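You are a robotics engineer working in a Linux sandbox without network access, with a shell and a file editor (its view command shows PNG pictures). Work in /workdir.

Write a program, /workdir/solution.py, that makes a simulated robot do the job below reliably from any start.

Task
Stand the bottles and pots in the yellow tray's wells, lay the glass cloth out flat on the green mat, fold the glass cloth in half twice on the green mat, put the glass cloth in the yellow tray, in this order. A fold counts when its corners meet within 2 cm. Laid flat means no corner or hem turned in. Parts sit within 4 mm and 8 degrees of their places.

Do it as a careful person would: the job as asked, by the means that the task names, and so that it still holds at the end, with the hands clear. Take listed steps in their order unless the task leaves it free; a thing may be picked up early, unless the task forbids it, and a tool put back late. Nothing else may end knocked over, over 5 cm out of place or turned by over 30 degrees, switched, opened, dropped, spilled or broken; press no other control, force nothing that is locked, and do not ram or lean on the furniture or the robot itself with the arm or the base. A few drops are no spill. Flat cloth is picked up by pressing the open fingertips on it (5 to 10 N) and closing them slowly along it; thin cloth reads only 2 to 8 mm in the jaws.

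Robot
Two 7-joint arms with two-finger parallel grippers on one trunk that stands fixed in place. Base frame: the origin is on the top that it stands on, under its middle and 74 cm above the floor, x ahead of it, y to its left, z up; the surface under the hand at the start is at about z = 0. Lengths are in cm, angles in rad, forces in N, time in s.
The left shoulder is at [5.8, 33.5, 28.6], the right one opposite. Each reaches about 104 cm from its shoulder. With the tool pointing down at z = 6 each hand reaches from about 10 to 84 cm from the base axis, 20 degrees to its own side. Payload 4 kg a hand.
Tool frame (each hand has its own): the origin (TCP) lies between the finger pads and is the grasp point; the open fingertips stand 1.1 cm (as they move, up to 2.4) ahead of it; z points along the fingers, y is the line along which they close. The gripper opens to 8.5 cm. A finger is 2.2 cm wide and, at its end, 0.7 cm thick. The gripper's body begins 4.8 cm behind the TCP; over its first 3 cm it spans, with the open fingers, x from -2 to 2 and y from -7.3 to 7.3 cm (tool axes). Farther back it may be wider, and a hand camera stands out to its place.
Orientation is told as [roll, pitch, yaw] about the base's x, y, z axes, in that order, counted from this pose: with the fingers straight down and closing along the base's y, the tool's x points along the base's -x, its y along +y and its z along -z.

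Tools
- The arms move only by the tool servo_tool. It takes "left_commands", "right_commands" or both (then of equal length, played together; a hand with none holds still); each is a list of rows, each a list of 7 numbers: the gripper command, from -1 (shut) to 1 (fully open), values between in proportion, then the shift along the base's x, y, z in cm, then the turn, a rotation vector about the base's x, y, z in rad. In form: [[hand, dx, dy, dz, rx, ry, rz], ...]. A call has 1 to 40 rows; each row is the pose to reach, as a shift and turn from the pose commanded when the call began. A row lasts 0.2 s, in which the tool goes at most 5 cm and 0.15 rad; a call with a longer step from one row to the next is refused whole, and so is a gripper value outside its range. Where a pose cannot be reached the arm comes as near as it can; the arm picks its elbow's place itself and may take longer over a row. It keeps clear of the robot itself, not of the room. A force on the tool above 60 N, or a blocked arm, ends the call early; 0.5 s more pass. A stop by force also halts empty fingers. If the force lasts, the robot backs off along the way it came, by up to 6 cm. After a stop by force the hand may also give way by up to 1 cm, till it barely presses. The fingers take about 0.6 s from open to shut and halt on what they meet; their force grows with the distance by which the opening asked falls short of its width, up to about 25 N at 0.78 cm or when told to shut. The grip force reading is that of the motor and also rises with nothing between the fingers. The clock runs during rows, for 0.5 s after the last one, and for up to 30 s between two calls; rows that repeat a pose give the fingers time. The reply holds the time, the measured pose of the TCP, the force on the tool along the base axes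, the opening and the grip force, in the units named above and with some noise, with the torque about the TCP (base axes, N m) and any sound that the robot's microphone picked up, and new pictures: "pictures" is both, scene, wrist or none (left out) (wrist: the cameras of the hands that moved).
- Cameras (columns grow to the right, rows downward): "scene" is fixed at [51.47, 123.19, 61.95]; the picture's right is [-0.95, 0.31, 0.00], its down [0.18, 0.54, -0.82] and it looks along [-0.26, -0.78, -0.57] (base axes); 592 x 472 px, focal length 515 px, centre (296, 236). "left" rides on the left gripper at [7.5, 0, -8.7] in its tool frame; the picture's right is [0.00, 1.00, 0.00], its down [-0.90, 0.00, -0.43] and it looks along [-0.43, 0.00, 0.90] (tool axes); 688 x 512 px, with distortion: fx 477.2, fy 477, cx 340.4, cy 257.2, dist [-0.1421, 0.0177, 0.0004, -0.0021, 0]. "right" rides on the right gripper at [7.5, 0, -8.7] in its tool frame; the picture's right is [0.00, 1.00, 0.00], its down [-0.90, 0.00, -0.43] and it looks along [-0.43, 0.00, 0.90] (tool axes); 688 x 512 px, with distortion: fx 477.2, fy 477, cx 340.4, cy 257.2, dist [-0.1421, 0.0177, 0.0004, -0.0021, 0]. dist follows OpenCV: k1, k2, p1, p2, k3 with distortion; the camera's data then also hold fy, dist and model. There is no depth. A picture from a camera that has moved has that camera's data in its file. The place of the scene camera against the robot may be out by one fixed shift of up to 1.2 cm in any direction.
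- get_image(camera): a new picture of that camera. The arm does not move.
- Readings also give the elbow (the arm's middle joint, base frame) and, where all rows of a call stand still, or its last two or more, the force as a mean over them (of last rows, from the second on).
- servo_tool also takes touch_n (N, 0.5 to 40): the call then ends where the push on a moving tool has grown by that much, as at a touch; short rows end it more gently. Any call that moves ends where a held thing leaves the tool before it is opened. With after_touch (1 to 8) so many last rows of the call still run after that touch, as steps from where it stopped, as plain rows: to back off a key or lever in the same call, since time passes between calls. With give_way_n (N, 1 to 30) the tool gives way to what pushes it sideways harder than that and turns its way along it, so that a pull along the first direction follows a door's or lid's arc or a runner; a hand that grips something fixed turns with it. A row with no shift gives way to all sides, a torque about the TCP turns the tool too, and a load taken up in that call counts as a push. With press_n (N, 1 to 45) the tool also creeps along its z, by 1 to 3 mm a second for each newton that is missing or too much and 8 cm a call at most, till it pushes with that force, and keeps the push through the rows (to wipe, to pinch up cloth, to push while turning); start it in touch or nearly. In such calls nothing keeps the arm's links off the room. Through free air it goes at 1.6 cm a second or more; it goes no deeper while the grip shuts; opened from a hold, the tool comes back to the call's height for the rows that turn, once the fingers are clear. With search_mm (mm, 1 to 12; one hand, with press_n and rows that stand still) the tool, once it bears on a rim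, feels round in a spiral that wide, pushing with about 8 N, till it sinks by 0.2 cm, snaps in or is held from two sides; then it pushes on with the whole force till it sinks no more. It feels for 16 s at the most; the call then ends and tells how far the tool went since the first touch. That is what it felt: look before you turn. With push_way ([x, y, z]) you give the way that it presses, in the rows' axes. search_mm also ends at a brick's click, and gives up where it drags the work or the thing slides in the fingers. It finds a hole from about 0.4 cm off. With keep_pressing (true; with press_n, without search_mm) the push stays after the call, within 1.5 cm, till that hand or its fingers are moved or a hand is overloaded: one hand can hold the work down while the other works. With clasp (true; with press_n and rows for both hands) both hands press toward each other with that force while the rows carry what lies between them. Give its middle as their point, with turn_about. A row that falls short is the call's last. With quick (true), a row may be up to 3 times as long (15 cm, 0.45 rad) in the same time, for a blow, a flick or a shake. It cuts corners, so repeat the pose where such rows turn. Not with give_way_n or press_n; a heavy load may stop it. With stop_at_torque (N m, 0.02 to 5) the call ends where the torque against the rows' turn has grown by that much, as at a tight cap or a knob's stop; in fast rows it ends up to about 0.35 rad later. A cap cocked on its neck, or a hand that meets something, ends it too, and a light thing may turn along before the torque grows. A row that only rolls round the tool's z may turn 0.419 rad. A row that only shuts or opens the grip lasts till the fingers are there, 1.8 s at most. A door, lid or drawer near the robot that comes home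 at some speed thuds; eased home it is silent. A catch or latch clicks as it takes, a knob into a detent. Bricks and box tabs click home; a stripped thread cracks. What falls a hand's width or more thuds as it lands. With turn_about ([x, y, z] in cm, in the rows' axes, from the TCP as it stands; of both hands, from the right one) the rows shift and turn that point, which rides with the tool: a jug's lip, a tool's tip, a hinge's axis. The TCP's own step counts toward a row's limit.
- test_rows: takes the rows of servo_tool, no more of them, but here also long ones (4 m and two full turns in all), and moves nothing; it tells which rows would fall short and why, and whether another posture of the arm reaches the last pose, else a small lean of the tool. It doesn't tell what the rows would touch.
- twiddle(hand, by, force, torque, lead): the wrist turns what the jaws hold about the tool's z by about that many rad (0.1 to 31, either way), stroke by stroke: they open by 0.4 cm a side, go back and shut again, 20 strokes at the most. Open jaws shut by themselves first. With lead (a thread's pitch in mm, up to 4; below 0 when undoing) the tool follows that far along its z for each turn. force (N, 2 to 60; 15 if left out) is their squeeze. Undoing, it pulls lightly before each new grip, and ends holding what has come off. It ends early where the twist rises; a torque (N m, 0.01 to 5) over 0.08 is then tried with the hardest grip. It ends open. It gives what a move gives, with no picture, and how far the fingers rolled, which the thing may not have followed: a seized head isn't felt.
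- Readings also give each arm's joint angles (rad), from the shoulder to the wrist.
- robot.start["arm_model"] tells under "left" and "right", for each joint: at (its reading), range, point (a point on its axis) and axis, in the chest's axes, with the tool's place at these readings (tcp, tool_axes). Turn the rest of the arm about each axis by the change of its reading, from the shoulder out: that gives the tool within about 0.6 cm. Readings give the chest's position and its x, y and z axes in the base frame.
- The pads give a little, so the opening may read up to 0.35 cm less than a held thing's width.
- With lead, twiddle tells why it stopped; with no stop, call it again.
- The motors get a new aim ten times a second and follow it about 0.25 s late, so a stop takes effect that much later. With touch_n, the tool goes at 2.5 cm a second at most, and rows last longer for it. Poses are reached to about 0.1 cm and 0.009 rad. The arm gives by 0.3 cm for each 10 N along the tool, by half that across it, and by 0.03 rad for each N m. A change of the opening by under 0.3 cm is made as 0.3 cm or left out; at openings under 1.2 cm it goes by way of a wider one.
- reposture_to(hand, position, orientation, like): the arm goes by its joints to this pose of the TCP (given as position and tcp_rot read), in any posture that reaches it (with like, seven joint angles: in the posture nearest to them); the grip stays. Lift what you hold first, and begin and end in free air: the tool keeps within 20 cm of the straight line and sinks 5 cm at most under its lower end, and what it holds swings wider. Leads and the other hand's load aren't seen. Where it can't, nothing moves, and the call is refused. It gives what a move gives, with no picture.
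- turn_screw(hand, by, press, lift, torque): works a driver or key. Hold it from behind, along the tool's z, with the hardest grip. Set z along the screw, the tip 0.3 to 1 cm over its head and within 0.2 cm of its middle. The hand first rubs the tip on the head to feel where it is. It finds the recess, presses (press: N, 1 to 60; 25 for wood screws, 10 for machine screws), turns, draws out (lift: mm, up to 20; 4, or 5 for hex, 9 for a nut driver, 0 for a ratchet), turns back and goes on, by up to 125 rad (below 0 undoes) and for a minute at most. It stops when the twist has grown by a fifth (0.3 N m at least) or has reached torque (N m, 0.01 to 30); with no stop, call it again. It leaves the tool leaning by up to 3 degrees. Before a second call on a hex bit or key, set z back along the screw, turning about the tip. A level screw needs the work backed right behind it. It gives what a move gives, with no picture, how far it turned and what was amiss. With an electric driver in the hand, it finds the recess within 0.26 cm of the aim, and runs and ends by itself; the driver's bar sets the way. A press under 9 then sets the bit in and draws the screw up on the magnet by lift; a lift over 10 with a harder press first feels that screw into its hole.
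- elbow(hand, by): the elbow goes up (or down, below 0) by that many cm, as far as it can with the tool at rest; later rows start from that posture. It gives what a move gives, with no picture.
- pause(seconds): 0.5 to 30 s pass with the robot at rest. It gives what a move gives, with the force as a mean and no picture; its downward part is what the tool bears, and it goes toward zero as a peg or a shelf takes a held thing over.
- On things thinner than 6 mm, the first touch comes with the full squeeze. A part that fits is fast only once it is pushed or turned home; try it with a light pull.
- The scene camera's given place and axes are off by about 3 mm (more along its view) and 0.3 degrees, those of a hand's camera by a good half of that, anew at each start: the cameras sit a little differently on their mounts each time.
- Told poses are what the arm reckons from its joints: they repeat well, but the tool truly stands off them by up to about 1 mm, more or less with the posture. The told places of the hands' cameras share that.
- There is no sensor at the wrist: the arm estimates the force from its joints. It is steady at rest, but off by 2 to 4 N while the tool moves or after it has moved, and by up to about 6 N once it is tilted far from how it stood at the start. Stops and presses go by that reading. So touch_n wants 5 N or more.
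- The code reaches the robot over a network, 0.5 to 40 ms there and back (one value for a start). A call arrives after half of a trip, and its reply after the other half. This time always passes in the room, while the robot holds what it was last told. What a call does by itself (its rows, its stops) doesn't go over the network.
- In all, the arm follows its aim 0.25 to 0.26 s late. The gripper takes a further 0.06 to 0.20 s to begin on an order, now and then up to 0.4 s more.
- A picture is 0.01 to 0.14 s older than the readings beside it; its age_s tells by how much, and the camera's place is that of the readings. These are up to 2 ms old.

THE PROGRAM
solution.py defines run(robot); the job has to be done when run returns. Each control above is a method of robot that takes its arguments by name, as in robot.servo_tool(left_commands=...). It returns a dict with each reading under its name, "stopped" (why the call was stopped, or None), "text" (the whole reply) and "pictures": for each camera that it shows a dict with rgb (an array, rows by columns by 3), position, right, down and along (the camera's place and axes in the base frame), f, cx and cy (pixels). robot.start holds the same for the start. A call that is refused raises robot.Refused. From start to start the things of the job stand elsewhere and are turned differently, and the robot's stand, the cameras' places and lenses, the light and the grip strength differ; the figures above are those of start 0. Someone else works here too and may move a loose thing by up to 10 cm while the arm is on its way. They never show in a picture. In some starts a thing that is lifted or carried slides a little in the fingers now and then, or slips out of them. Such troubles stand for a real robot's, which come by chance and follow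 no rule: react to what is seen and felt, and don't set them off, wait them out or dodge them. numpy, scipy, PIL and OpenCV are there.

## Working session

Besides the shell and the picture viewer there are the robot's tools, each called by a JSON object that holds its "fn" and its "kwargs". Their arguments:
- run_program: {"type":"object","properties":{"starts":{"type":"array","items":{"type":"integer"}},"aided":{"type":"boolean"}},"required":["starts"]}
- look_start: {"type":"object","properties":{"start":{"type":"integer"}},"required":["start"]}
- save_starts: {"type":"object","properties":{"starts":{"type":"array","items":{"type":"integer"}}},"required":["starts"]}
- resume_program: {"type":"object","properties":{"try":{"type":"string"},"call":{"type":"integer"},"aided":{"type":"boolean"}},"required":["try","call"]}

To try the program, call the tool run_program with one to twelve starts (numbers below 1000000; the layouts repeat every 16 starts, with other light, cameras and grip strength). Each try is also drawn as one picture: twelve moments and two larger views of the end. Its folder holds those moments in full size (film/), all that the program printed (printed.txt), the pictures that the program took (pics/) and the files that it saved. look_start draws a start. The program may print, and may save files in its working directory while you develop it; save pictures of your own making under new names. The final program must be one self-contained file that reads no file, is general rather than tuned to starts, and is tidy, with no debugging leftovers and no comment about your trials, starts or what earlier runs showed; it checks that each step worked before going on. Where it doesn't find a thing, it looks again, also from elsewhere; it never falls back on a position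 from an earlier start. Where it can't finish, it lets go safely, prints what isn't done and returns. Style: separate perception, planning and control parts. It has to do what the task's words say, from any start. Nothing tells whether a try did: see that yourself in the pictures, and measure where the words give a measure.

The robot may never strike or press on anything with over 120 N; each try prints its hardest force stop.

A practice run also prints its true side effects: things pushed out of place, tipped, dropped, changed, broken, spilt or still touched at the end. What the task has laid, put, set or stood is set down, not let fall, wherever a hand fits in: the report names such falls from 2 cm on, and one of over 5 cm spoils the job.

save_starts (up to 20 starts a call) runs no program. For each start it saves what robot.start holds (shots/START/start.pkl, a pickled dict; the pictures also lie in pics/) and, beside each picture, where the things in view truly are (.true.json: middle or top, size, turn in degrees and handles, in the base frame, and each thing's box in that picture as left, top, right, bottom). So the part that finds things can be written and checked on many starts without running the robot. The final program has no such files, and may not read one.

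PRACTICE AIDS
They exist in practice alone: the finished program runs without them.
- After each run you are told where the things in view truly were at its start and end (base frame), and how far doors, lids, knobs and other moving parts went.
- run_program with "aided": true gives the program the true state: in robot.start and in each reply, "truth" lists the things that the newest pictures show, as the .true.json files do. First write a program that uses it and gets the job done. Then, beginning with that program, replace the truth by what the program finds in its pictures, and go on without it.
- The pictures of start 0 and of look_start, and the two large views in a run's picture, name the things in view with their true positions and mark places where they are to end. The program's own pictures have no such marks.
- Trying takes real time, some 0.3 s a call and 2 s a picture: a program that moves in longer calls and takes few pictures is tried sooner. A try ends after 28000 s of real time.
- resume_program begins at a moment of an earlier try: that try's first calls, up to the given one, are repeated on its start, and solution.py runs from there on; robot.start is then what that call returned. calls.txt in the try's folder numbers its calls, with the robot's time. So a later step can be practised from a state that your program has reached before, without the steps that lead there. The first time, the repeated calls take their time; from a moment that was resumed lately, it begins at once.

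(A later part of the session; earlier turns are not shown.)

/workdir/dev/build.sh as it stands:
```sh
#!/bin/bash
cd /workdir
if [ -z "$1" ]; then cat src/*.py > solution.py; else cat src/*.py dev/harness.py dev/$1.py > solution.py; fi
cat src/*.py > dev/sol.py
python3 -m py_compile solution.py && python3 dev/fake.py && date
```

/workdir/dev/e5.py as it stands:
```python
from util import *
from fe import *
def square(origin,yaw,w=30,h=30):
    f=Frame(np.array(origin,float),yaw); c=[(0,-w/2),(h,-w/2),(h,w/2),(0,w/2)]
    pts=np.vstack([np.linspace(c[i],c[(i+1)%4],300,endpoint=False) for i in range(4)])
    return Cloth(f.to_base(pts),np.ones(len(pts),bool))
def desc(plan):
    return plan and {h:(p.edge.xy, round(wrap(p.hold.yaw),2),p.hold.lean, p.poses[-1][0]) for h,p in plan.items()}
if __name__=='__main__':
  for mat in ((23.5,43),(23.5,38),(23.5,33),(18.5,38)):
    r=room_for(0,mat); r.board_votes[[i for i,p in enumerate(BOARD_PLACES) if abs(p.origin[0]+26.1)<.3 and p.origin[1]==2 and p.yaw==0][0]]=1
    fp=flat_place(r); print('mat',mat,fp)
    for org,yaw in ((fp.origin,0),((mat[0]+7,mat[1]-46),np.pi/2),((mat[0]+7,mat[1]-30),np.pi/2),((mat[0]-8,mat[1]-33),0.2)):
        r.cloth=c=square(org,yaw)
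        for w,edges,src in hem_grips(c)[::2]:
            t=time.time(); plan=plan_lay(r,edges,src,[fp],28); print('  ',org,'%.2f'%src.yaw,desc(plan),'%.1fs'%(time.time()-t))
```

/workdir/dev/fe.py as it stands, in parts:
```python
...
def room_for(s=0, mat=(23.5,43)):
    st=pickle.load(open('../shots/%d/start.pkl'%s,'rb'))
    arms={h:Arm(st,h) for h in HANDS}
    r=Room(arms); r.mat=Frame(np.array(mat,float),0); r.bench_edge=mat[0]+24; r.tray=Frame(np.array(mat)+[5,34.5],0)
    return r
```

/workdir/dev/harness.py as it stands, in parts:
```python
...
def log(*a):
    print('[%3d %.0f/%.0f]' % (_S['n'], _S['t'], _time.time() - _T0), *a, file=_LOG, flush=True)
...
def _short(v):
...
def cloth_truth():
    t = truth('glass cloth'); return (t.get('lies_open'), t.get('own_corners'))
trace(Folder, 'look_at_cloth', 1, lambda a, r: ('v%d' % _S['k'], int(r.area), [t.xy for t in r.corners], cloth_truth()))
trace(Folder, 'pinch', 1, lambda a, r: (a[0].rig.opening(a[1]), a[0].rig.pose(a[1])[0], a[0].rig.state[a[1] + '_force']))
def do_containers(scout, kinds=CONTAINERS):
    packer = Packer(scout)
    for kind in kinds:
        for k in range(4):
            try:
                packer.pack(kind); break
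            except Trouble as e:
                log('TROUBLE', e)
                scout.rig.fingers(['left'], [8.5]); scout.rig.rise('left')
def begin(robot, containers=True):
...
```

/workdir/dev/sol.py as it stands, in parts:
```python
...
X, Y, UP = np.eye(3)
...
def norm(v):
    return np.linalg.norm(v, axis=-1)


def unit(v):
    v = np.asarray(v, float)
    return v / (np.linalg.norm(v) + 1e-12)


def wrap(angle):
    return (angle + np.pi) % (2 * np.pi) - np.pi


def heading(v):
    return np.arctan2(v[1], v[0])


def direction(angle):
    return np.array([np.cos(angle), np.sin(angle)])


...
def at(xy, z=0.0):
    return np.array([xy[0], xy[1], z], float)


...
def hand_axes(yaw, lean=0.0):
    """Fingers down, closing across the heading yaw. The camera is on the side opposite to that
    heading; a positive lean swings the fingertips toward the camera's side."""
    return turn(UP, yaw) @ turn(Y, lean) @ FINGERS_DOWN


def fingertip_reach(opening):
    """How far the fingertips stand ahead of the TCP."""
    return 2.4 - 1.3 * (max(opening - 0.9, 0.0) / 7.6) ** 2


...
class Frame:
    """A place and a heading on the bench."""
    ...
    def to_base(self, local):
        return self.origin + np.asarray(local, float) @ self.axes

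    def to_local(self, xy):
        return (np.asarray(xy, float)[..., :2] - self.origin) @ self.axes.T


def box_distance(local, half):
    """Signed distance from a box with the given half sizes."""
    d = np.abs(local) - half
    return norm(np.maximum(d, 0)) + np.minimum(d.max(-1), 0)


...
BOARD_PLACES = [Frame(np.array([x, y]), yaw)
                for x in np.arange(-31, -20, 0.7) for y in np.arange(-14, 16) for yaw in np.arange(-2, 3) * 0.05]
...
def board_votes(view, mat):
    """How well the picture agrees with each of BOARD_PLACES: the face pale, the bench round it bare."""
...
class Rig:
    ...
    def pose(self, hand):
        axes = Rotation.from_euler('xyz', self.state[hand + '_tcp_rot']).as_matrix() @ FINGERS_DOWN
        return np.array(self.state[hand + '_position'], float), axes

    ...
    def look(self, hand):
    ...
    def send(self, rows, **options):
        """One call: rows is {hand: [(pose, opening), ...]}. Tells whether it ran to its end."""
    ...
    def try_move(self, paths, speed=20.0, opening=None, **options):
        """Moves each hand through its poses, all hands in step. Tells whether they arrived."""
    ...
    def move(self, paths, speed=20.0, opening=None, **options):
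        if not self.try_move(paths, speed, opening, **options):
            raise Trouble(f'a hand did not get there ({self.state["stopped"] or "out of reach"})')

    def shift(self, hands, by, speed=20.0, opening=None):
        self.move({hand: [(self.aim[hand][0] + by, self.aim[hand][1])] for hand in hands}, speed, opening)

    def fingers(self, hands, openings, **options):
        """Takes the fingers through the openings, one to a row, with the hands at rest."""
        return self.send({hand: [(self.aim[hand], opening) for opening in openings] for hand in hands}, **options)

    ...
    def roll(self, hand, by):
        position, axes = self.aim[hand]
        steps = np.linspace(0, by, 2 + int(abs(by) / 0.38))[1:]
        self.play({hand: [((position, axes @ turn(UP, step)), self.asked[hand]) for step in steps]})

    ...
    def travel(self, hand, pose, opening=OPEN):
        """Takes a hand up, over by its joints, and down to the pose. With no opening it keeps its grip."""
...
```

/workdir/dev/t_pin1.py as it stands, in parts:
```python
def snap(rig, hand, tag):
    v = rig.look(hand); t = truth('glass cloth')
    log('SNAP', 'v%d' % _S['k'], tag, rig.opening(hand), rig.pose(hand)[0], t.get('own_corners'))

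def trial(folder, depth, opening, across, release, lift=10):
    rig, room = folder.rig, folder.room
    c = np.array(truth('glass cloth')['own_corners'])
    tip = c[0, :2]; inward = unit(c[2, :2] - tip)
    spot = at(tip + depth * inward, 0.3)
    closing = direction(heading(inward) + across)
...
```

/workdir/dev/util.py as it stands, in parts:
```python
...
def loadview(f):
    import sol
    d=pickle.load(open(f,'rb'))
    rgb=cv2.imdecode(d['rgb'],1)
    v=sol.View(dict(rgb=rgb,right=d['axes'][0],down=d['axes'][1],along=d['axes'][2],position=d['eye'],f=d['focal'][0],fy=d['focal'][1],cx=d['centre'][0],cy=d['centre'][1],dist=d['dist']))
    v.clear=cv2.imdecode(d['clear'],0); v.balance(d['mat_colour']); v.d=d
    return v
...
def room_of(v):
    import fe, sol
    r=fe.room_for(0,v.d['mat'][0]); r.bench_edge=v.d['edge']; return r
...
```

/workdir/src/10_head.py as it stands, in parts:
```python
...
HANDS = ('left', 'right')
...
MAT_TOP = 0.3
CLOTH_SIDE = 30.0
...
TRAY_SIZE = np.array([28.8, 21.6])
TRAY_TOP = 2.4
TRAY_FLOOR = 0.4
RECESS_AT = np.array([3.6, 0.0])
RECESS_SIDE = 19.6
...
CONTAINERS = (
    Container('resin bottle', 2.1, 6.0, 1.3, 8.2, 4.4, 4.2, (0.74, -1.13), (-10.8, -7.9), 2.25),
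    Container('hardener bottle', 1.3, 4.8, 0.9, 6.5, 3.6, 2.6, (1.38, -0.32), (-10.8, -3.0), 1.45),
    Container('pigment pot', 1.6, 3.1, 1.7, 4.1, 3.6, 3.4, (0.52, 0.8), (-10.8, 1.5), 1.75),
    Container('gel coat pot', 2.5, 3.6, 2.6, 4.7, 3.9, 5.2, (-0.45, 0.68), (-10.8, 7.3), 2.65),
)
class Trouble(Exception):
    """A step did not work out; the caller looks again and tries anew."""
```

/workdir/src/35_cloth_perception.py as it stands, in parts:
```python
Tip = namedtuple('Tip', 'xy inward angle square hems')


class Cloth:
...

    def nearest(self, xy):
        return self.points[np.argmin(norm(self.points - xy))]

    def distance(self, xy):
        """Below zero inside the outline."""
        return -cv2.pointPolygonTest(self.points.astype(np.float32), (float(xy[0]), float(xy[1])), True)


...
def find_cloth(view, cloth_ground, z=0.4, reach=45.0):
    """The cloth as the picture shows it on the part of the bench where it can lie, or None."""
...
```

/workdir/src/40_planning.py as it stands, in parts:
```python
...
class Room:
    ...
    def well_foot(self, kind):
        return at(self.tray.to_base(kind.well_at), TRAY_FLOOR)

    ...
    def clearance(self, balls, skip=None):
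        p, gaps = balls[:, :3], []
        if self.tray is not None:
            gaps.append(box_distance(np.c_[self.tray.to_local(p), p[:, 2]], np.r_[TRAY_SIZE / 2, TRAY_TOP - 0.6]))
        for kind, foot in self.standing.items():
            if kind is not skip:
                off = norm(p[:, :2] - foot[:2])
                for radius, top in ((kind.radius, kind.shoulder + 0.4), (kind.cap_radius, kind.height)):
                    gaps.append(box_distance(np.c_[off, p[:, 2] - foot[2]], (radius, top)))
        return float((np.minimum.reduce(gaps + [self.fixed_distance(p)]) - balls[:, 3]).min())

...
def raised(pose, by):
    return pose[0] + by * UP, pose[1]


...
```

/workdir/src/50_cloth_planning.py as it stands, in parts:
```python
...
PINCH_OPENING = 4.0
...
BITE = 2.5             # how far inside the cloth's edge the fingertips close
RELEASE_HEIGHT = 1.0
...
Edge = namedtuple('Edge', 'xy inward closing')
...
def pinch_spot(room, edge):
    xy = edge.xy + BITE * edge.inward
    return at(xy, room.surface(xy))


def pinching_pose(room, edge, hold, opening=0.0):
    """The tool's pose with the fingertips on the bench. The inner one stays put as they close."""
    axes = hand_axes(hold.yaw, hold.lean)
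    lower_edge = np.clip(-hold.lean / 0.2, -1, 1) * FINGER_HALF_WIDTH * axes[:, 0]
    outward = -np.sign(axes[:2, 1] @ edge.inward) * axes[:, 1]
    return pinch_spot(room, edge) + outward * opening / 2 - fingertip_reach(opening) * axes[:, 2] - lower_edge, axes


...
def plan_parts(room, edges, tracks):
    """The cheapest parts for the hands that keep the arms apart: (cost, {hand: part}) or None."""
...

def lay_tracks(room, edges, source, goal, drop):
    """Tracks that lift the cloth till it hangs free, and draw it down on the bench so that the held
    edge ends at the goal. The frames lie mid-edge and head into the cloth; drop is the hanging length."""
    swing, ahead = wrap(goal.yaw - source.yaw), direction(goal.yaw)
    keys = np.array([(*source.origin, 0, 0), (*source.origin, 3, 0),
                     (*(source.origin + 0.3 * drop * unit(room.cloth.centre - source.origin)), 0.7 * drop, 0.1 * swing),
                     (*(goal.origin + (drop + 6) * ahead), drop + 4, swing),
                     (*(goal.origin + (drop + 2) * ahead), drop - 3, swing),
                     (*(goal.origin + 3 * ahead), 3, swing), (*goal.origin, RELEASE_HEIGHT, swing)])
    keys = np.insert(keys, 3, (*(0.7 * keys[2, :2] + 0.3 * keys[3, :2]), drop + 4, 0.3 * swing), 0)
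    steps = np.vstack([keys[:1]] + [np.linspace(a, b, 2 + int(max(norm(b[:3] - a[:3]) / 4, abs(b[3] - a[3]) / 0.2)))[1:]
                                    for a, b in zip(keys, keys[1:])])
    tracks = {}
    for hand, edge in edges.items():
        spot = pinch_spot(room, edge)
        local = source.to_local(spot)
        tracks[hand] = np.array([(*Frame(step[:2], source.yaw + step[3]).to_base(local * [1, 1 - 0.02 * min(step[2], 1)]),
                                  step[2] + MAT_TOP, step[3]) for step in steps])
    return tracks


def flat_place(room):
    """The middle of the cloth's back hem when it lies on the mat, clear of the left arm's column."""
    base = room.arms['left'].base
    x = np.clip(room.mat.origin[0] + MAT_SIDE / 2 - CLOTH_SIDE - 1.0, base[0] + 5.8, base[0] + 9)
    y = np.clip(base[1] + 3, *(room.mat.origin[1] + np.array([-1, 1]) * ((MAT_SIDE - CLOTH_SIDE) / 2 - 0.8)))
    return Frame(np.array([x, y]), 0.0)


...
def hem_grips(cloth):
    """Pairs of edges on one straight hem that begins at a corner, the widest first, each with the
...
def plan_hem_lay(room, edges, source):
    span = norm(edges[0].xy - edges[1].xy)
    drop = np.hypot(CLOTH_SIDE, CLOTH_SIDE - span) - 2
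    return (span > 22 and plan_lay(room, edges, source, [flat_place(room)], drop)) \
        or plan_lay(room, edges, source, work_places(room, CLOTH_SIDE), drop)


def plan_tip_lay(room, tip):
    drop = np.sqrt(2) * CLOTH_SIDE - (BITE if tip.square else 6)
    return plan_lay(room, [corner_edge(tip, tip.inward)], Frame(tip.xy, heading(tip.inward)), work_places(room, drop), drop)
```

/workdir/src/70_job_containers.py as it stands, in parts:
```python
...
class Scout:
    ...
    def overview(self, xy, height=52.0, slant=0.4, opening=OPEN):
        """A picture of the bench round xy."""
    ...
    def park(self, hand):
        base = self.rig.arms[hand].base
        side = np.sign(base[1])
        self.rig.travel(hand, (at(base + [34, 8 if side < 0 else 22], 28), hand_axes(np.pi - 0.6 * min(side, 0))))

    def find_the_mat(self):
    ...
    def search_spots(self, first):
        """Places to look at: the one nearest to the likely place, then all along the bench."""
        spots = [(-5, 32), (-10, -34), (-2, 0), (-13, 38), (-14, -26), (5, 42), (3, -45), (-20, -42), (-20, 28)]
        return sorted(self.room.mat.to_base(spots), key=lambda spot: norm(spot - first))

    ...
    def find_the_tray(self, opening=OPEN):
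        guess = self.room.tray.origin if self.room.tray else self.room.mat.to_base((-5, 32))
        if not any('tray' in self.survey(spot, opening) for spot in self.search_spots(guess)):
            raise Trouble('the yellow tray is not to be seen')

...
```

```bash
cd /workdir; python3 - <<'E'
p='/workdir/src/50_cloth_planning.py'; s=open(p).read()
a=s.index('def lay_tracks'); b=s.index('def flat_place')
s=s[:a]+'''def lay_tracks(room, edges, source, goal, drop):
    """Tracks that lift the cloth till it hangs free, and draw it down on the bench so that the held
    edge ends at the goal. The frames lie mid-edge and head into the cloth; drop is the hanging length."""
    swing, ahead = wrap(goal.yaw - source.yaw), direction(goal.yaw)
    peeled, hung = source.origin + 0.3 * drop * unit(room.cloth.centre - source.origin), goal.origin + (drop + 6) * ahead
    keys = np.array([(*source.origin, 0, 0), (*source.origin, 3, 0), (*peeled, 0.7 * drop, 0.1 * swing),
                     (*(0.7 * peeled + 0.3 * hung), drop + 4, 0.3 * swing), (*hung, drop + 4, swing),
                     (*(hung - 4 * ahead), drop - 3, swing), (*(goal.origin + 3 * ahead), 3, swing),
                     (*goal.origin, RELEASE_HEIGHT, swing)])
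    steps = np.vstack([keys[:1]] + [np.linspace(a, b, 2 + int(max(norm(b[:3] - a[:3]) / 4, abs(b[3] - a[3]) / 0.2)))[1:]
                                    for a, b in zip(keys, keys[1:])])
    tracks = {}
    for hand, edge in edges.items():
        first = source.to_local(pinch_spot(room, edge))
        places = np.linspace(first, [abs(first[0]), 0.985 * first[1]], 6)
        tracks[hand] = np.array([(*Frame(step[:2], source.yaw + step[3]).to_base(places[min(i, 5)]), step[2] + MAT_TOP, step[3])
                                 for i, step in enumerate(steps)])
    return tracks


'''+s[b:]
s=s.rstrip()+'''


def plan_fold(room, edges, targets):
    """Takes each edge over to its target, the place on the opposite edge that it is to cover."""
    for hands in (HANDS, HANDS[::-1]):
        tracks = {}
        for hand, edge, target in zip(hands, edges, targets):
            start, across = pinch_spot(room, edge), unit(target - edge.xy)
            end = at(start[:2] + target - edge.xy - 2 * BITE * (edge.inward @ across) * across, MAT_TOP + FOLD_RELEASE)
            share = np.linspace(0, 1, 11)
            rise = FOLD_RISE * norm(end - start) / 2 * np.interp(share, [0, 0.1, 0.5, 0.9, 1], [0, 0.3, 1, 0.25, 0])
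            tracks[hand] = np.c_[start + share[:, None] * (end - start) + rise[:, None] * UP, 0 * share]
        plan = plan_parts(room, dict(zip(hands, edges)), tracks)
        if plan is not None:
            return plan[1]
    return None


FOLD_RISE, FOLD_RELEASE = 0.85, 1.3


def plan_stow(room, edge):
    """Hangs the folded cloth from an edge, and draws it down in the middle of the tray's recess."""
    half, start = CLOTH_SIDE / 4, pinch_spot(room, edge)
    middle, drop = room.tray.to_base(RECESS_AT), 2 * half - BITE
    for swing in sorted(wrap(room.tray.yaw + np.arange(4) * np.pi / 2 - heading(edge.inward)), key=abs)[:3]:
        ahead = direction(heading(edge.inward) + swing)
        keys = np.array([(*start, 0), (*(start + 3 * UP), 0), (*at(start[:2] + half * edge.inward, drop + 5), 0),
                         (*at(middle + (half - 0.5) * ahead, drop + 6), swing),
                         (*at(middle + (half - 0.5) * ahead, drop + 1.5), swing),
                         (*at(middle + (half - 3.5) * ahead, drop - 1.5), swing),
                         (*at(middle - (half - BITE) * ahead, TRAY_FLOOR + 1.5), swing)])
        track = np.vstack([keys[:1]] + [np.linspace(a, b, 2 + int(max(norm(b[:3] - a[:3]) / 4, abs(b[3] - a[3]) / 0.2)))[1:]
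                                        for a, b in zip(keys, keys[1:])])
        plan = plan_parts(room, {'left': edge}, {'left': track})
        if plan is not None:
            return plan[1]
    return None


'''
open(p,'w').write(s)

p='/workdir/src/40_planning.py'; s=open(p).read()
s=s.replace('''            gaps.append(box_distance(np.c_[self.tray.to_local(p), p[:, 2]], np.r_[TRAY_SIZE / 2, TRAY_TOP - 0.6]))
''','''            local = self.tray.to_local(p)
            gaps.append(np.maximum(box_distance(np.c_[local, p[:, 2]], np.r_[TRAY_SIZE / 2, TRAY_TOP - 0.6]),
                                   -box_distance(local - RECESS_AT, RECESS_SIDE / 2)))
''')
open(p,'w').write(s)

p='/workdir/src/35_cloth_perception.py'; s=open(p).read()
s=s.replace('''    def nearest(self, xy):''','''    def as_rectangle(self):
        """The rectangle that fits the outline best: its frame, its sizes, and the outline's distance
        from it at worst and at each corner."""
        points = self.points[self.sure]
        centre, size, degrees = cv2.minAreaRect(self.points.astype(np.float32))

        def misfit(v):
            return box_distance(Frame(v[:2], v[2]).to_local(points), v[3:] / 2)

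        fit = least_squares(misfit, [*centre, np.radians(degrees), *size], loss='soft_l1', f_scale=0.2)
        quarters = round(fit.x[2] / (np.pi / 2))
        frame, size = Frame(fit.x[:2], fit.x[2] - quarters * np.pi / 2), np.roll(fit.x[3:], quarters)
        corners = frame.to_base(size / 2 * [(-1, -1), (1, -1), (1, 1), (-1, 1)])
        return Rectangle(frame, size, corners, np.abs(fit.fun).max(), max(map(self.distance, corners)))

    def nearest(self, xy):''')
s=s.replace("Tip = namedtuple('Tip', 'xy inward angle square hems')\n","Tip = namedtuple('Tip', 'xy inward angle square hems')\nRectangle = namedtuple('Rectangle', 'frame size corners misfit blunt')\n")
open(p,'w').write(s)
E
cat > src/80_job_cloth.py <<'E'
# ======================================================================================
# The job: the cloth
# ======================================================================================

class Folder:
    """Spreads, folds and stows the cloth."""

    def __init__(self, scout):
        self.scout, self.rig, self.room = scout, scout.rig, scout.room
        self.chance = np.random.default_rng(0)

    def look_at_cloth(self, guess=None):
        """The cloth's outline from a view centred on it."""
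        room = self.room
        self.scout.park('right')
        if guess is None:
            guess = room.cloth.centre if room.cloth else room.mat.to_base((5, -35))
        for spot in [guess] + self.scout.search_spots(guess):
            for _ in range(3):
                view = self.scout.overview(np.minimum(spot - [6, 0], [room.bench_edge - 22, np.inf]), 58, 0.28)
                cloth = find_cloth(view, room.cloth_ground)
                if cloth is None:
                    break
                room.cloth = cloth
                if (cloth.sure | (cloth.points[:, 0] > room.bench_edge - 1.2)).mean() > 0.98 or norm(cloth.centre - spot) < 3:
                    return cloth
                spot = cloth.centre
        raise Trouble('the cloth is not to be seen')

    def pinch(self, hand, edge, hold, force=7.0):
        """Presses the open fingertips down astride the edge and closes them slowly along the cloth."""
        rig, room = self.rig, self.room
        close_up = find_cloth(rig.look(hand), room.cloth_ground, reach=12)
        if close_up is None or abs(close_up.distance(edge.xy)) > 1.3:
            raise Trouble('the cloth is no longer where it lay')
        start = pinching_pose(room, edge, hold, PINCH_OPENING)
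        rig.move({hand: [raised(start, 3.0)]})
        rig.try_move({hand: [raised(start, 0.5)]}, speed=5, touch_n=7)
        steps = [PINCH_OPENING] * 3 + list(np.linspace(PINCH_OPENING, 0, 9)[1:]) + [0] * 3
        inward, (position, axes) = pinching_pose(room, edge, hold)[0] - start[0], rig.aim[hand]
        rig.send({hand: [((position + at(inward) * (1 - later / PINCH_OPENING), axes), opening)
                         for opening, later in zip(steps, steps[:1] + steps)]}, press_n=force, push_way=[0, 0, -1])
        if rig.opening(hand) < 0.13:
            raise Trouble('the fingers did not get the cloth')

    def follow(self, paths, speed):
        """Moves the hands along their paths, and on to the end if the cloth slips from one of them."""
        rig = self.rig
        for _ in range(3):
            if rig.try_move(paths, speed):
                return
            done = np.argmin(sum(norm(np.array([pose[0] for pose in poses]) - rig.aim[hand][0]) for hand, poses in paths.items()))
            paths = {hand: poses[min(done + 1, len(poses) - 1):] for hand, poses in paths.items()}
        raise Trouble('the hands were held up with the cloth')

    def let_go(self, hands):
        self.rig.fingers(hands, [0, 1, 2, 3, 3])
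        self.rig.shift(hands, 7 * UP, speed=10)

    def perform(self, parts, speed=12.0):
        """Pinches the cloth, takes it along the planned way and lets it go."""
        rig, hands = self.rig, [hand for hand in HANDS if hand in parts]
        if 'left' not in parts:
            self.scout.park('left')
        try:
            for hand in hands:
                rig.travel(hand, raised(pinching_pose(self.room, *parts[hand][:2], PINCH_OPENING), 8), PINCH_OPENING)
            for hand in hands:
                self.pinch(hand, *parts[hand][:2])
            heights = np.array([pose[0][2] + fingertip_reach(0) * pose[1][2, 2] for pose in parts[hands[0]].poses])
            top = np.flatnonzero(heights > heights.max() - 0.01)[-1] + 1
            self.follow({hand: parts[hand].poses[:top] for hand in hands}, 1.4 * speed)
            self.follow({hand: parts[hand].poses[top:] for hand in hands}, speed)
        finally:
            self.let_go(hands)
        self.room.cloth = None
        return np.mean([part.poses[top][0][:2] + part.poses[-1][0][:2] for part in parts.values()], 0) / 2

    def is_flat(self, cloth):
        shape = cloth.as_rectangle()
        return np.abs(shape.size - CLOTH_SIDE).max() < 0.9 and shape.misfit < 0.9 and shape.blunt < 1.1

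    def plan_spreading(self, cloth, by_hem):
        room = self.room
        for _, edges, source in hem_grips(cloth)[:5] if by_hem else ():
            parts = plan_hem_lay(room, edges, source)
            if parts:
                return parts
        for tip in sorted(cloth.tips, key=lambda tip: abs(tip.angle - 1.5) - 2 * tip.square
                          - 0.1 * norm(tip.xy - cloth.centre) + self.chance.random()):
            parts = plan_tip_lay(room, tip)
            if parts:
                return parts
        raise Trouble('no edge of the cloth can be reached')

    def fold_forward(self, cloth):
        back_right, front_right, front_left, back_left = cloth.as_rectangle().corners
        ahead = unit(front_right + front_left - back_right - back_left)
        edges = [Edge(corner, unit(cloth.centre - corner), ahead) for corner in (back_left, back_right)]
        parts = plan_fold(self.room, edges, (front_left, front_right))
        if not parts:
            raise Trouble('no way to fold the cloth')
        return self.perform(parts, 8)

    def fold_across(self, cloth):
        back_right, front_right, front_left, back_left = cloth.as_rectangle().corners
        right, left = (back_right + front_right) / 2, (back_left + front_left) / 2
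        for start, end in ((right, left), (left, right)):
            parts = plan_fold(self.room, [Edge(start, unit(end - start), unit(end - start))], [end])
            if parts:
                return self.perform(parts, 8)
        raise Trouble('no way to fold the cloth')

    def stow(self, cloth):
        back_right, front_right, front_left, back_left = cloth.as_rectangle().corners
        right, left = (back_right + front_right) / 2, (back_left + front_left) / 2
        parts = plan_stow(self.room, Edge(right, unit(left - right), unit(left - right)))
        if not parts:
            raise Trouble('no way to stow the cloth')
        return self.perform(parts, 8)
E
python3 - <<'E'
p='/workdir/src/70_job_containers.py'; s=open(p).read()
s=s.replace('''        self.rig.travel(hand, (at(base + [34, 8 if side < 0 else 22], 28), hand_axes(np.pi - 0.6 * min(side, 0))))
''','''        pose = at(base + [34, 8 if side < 0 else 22], 28), hand_axes(np.pi - 0.6 * min(side, 0))
        if norm(self.rig.aim[hand][0] - pose[0]) > 1:
            self.rig.travel(hand, pose)
''')
open(p,'w').write(s)
p='/workdir/dev/harness.py'; s=open(p).read()
s=s.replace("lambda a, r: ('v%d' % _S['k'], int(r.area), [t.xy for t in r.corners], cloth_truth()))","lambda a, r: ('v%d' % _S['k'], int(r.area), len(r.corners), _short(tuple(r.as_rectangle())[:2] + tuple(r.as_rectangle())[3:]), cloth_truth()))")
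s=s.replace("def do_containers",'''def snap(rig, hand, tag):
    rig.look(hand)
    log('SNAP', 'v%d' % _S['k'], tag, rig.opening(hand), rig.pose(hand)[0], cloth_truth())
_perform = Folder.perform
def _spy_perform(self, parts, *a, **k):
    log('PERFORM', {h: (_short(p.edge.xy), _short(p.hold), _short(p.poses[-1][0])) for h, p in parts.items()})
    return _perform(self, parts, *a, **k)
Folder.perform = _spy_perform
def do_containers''')
open(p,'w').write(s)
E
cat > dev/t_all1.py <<'E'
_let_go = Folder.let_go
def _spy_let_go(self, hands):
    _let_go(self, hands)
    for h in hands: snap(self.rig, h, 'risen-' + h[0])
Folder.let_go = _spy_let_go
def run(robot):
    try:
        scout = begin(robot); folder = Folder(scout); room = scout.room
        guess = None; best = 0; stale = 0
        for k in range(7):
            try:
                cloth = folder.look_at_cloth(guess); guess = None
                if folder.is_flat(cloth) and norm(cloth.centre - flat_place(room).origin - [15, 0]) < 4:
                    log('FLAT'); break
                stale = 0 if cloth.area > best + 20 else stale + 1
                best = max(best, cloth.area)
                if stale > 2: best = stale = 0
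                guess = folder.perform(folder.plan_spreading(cloth, best > 0))
            except Trouble as e:
                log('TROUBLE', e)
        else:
            folder.look_at_cloth(guess); return
        g = folder.fold_forward(cloth); cloth = folder.look_at_cloth(g)
        g = folder.fold_across(cloth); cloth = folder.look_at_cloth(g)
        scout.find_the_tray()
        g = folder.stow(cloth); scout.rig.rise('left'); scout.overview(room.tray.origin); snap(scout.rig, 'left', 'end')
    except Exception:
        log(_tb.format_exc())
E
dev/build.sh t_all1
cat > dev/e6.py <<'E'
from e5 import *
for mat in ((23.5,43),(23.5,38),(23.5,33),(18.5,38)):
    r=room_for(0,mat); r.board_votes[[i for i,p in enumerate(BOARD_PLACES) if abs(p.origin[0]+26.1)<.3 and p.origin[1]==2 and p.yaw==0][0]]=1
    for k in CONTAINERS: r.standing[k]=r.well_foot(k)
    class S: room=r; rig=None
    f=Folder(S); f.perform=lambda parts,*a: print('  ',desc(parts))
    fp=flat_place(r); print(mat)
    r.cloth=c=square(fp.origin,0.02); print(f.is_flat(c)); f.fold_forward(c)
    r.cloth=c=square(fp.origin+[15,0],0,30,15); f.fold_across(c)
    r.cloth=c=square(fp.origin+[15,7.5],0,15,15); f.stow(c)
for run,k in (('010_start0',3),('010_start0',9),('012_start4',7),('011_start1',4)):
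    v=loadview('../runs/%s/v%03d.pkl'%(run,k)); r=room_of(v); r.cloth=c=find_cloth(v,r.cloth_ground)
    class S: room=r; rig=None
    t=time.time(); print(run,k,desc(Folder(S).plan_spreading(c,True)),'%.1f'%(time.time()-t))
E
cd dev; python3 e6.py | sed 's/array//g; s/np.float64//g'
```

```text
undefined: []
unknown attrs: ['STEP', 'yaw']
unused: []
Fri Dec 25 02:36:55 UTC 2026
(23.5, 43)
True
   {'left': (([13., 53.]), (-1.55), -0.25, ([41.25, 51.79,  4.  ])), 'right': (([13.6, 23. ]), (1.94), -0.25, ([41.17, 24.32,  3.68]))}
   {'left': (([35.8, 23. ]), (-3.14), 0.0, ([35.99, 50.61,  3.99]))}
   {'left': (([35.8, 38. ]), (-3.14), 0.0, ([31.92, 72.22,  4.28]))}
(23.5, 38)
True
   {'left': (([13.  , 50.99]), (-1.55), -0.45, ([41.28, 49.8 ,  4.  ])), 'right': (([13.6, 21. ]), (-1.55), 0.45, ([41.19, 22.38,  3.72]))}
   {'left': (([35.8, 21. ]), (-3.14), 0.0, ([36.03, 48.62,  3.99]))}
   {'left': (([35.8, 36. ]), (-3.14), 0.0, ([32.  , 67.37,  4.29]))}
(23.5, 33)
True
   {'left': (([13.  , 50.99]), (-1.55), -0.45, ([41.28, 49.8 ,  4.  ])), 'right': (([13.6, 21. ]), (-1.55), 0.45, ([41.19, 22.38,  3.72]))}
   {'left': (([35.8, 21. ]), (-3.14), 0.0, ([36.03, 48.62,  3.99]))}
   {'left': (([35.8, 36. ]), (-3.14), 0.0, ([32.11, 62.51,  4.3 ]))}
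(18.5, 38)
TrueTraceback (most recent call last):
  File "/workdir/dev/e6.py", line 8, in <module>
    r.cloth=c=square(fp.origin,0.02); print(f.is_flat(c)); f.fold_forward(c)
                                                           ~~~~~~~~~~~~~~^^^
  File "/workdir/dev/sol.py", line 1542, in fold_forward
    raise Trouble('no way to fold the cloth')
sol.Trouble: no way to fold the cloth
```

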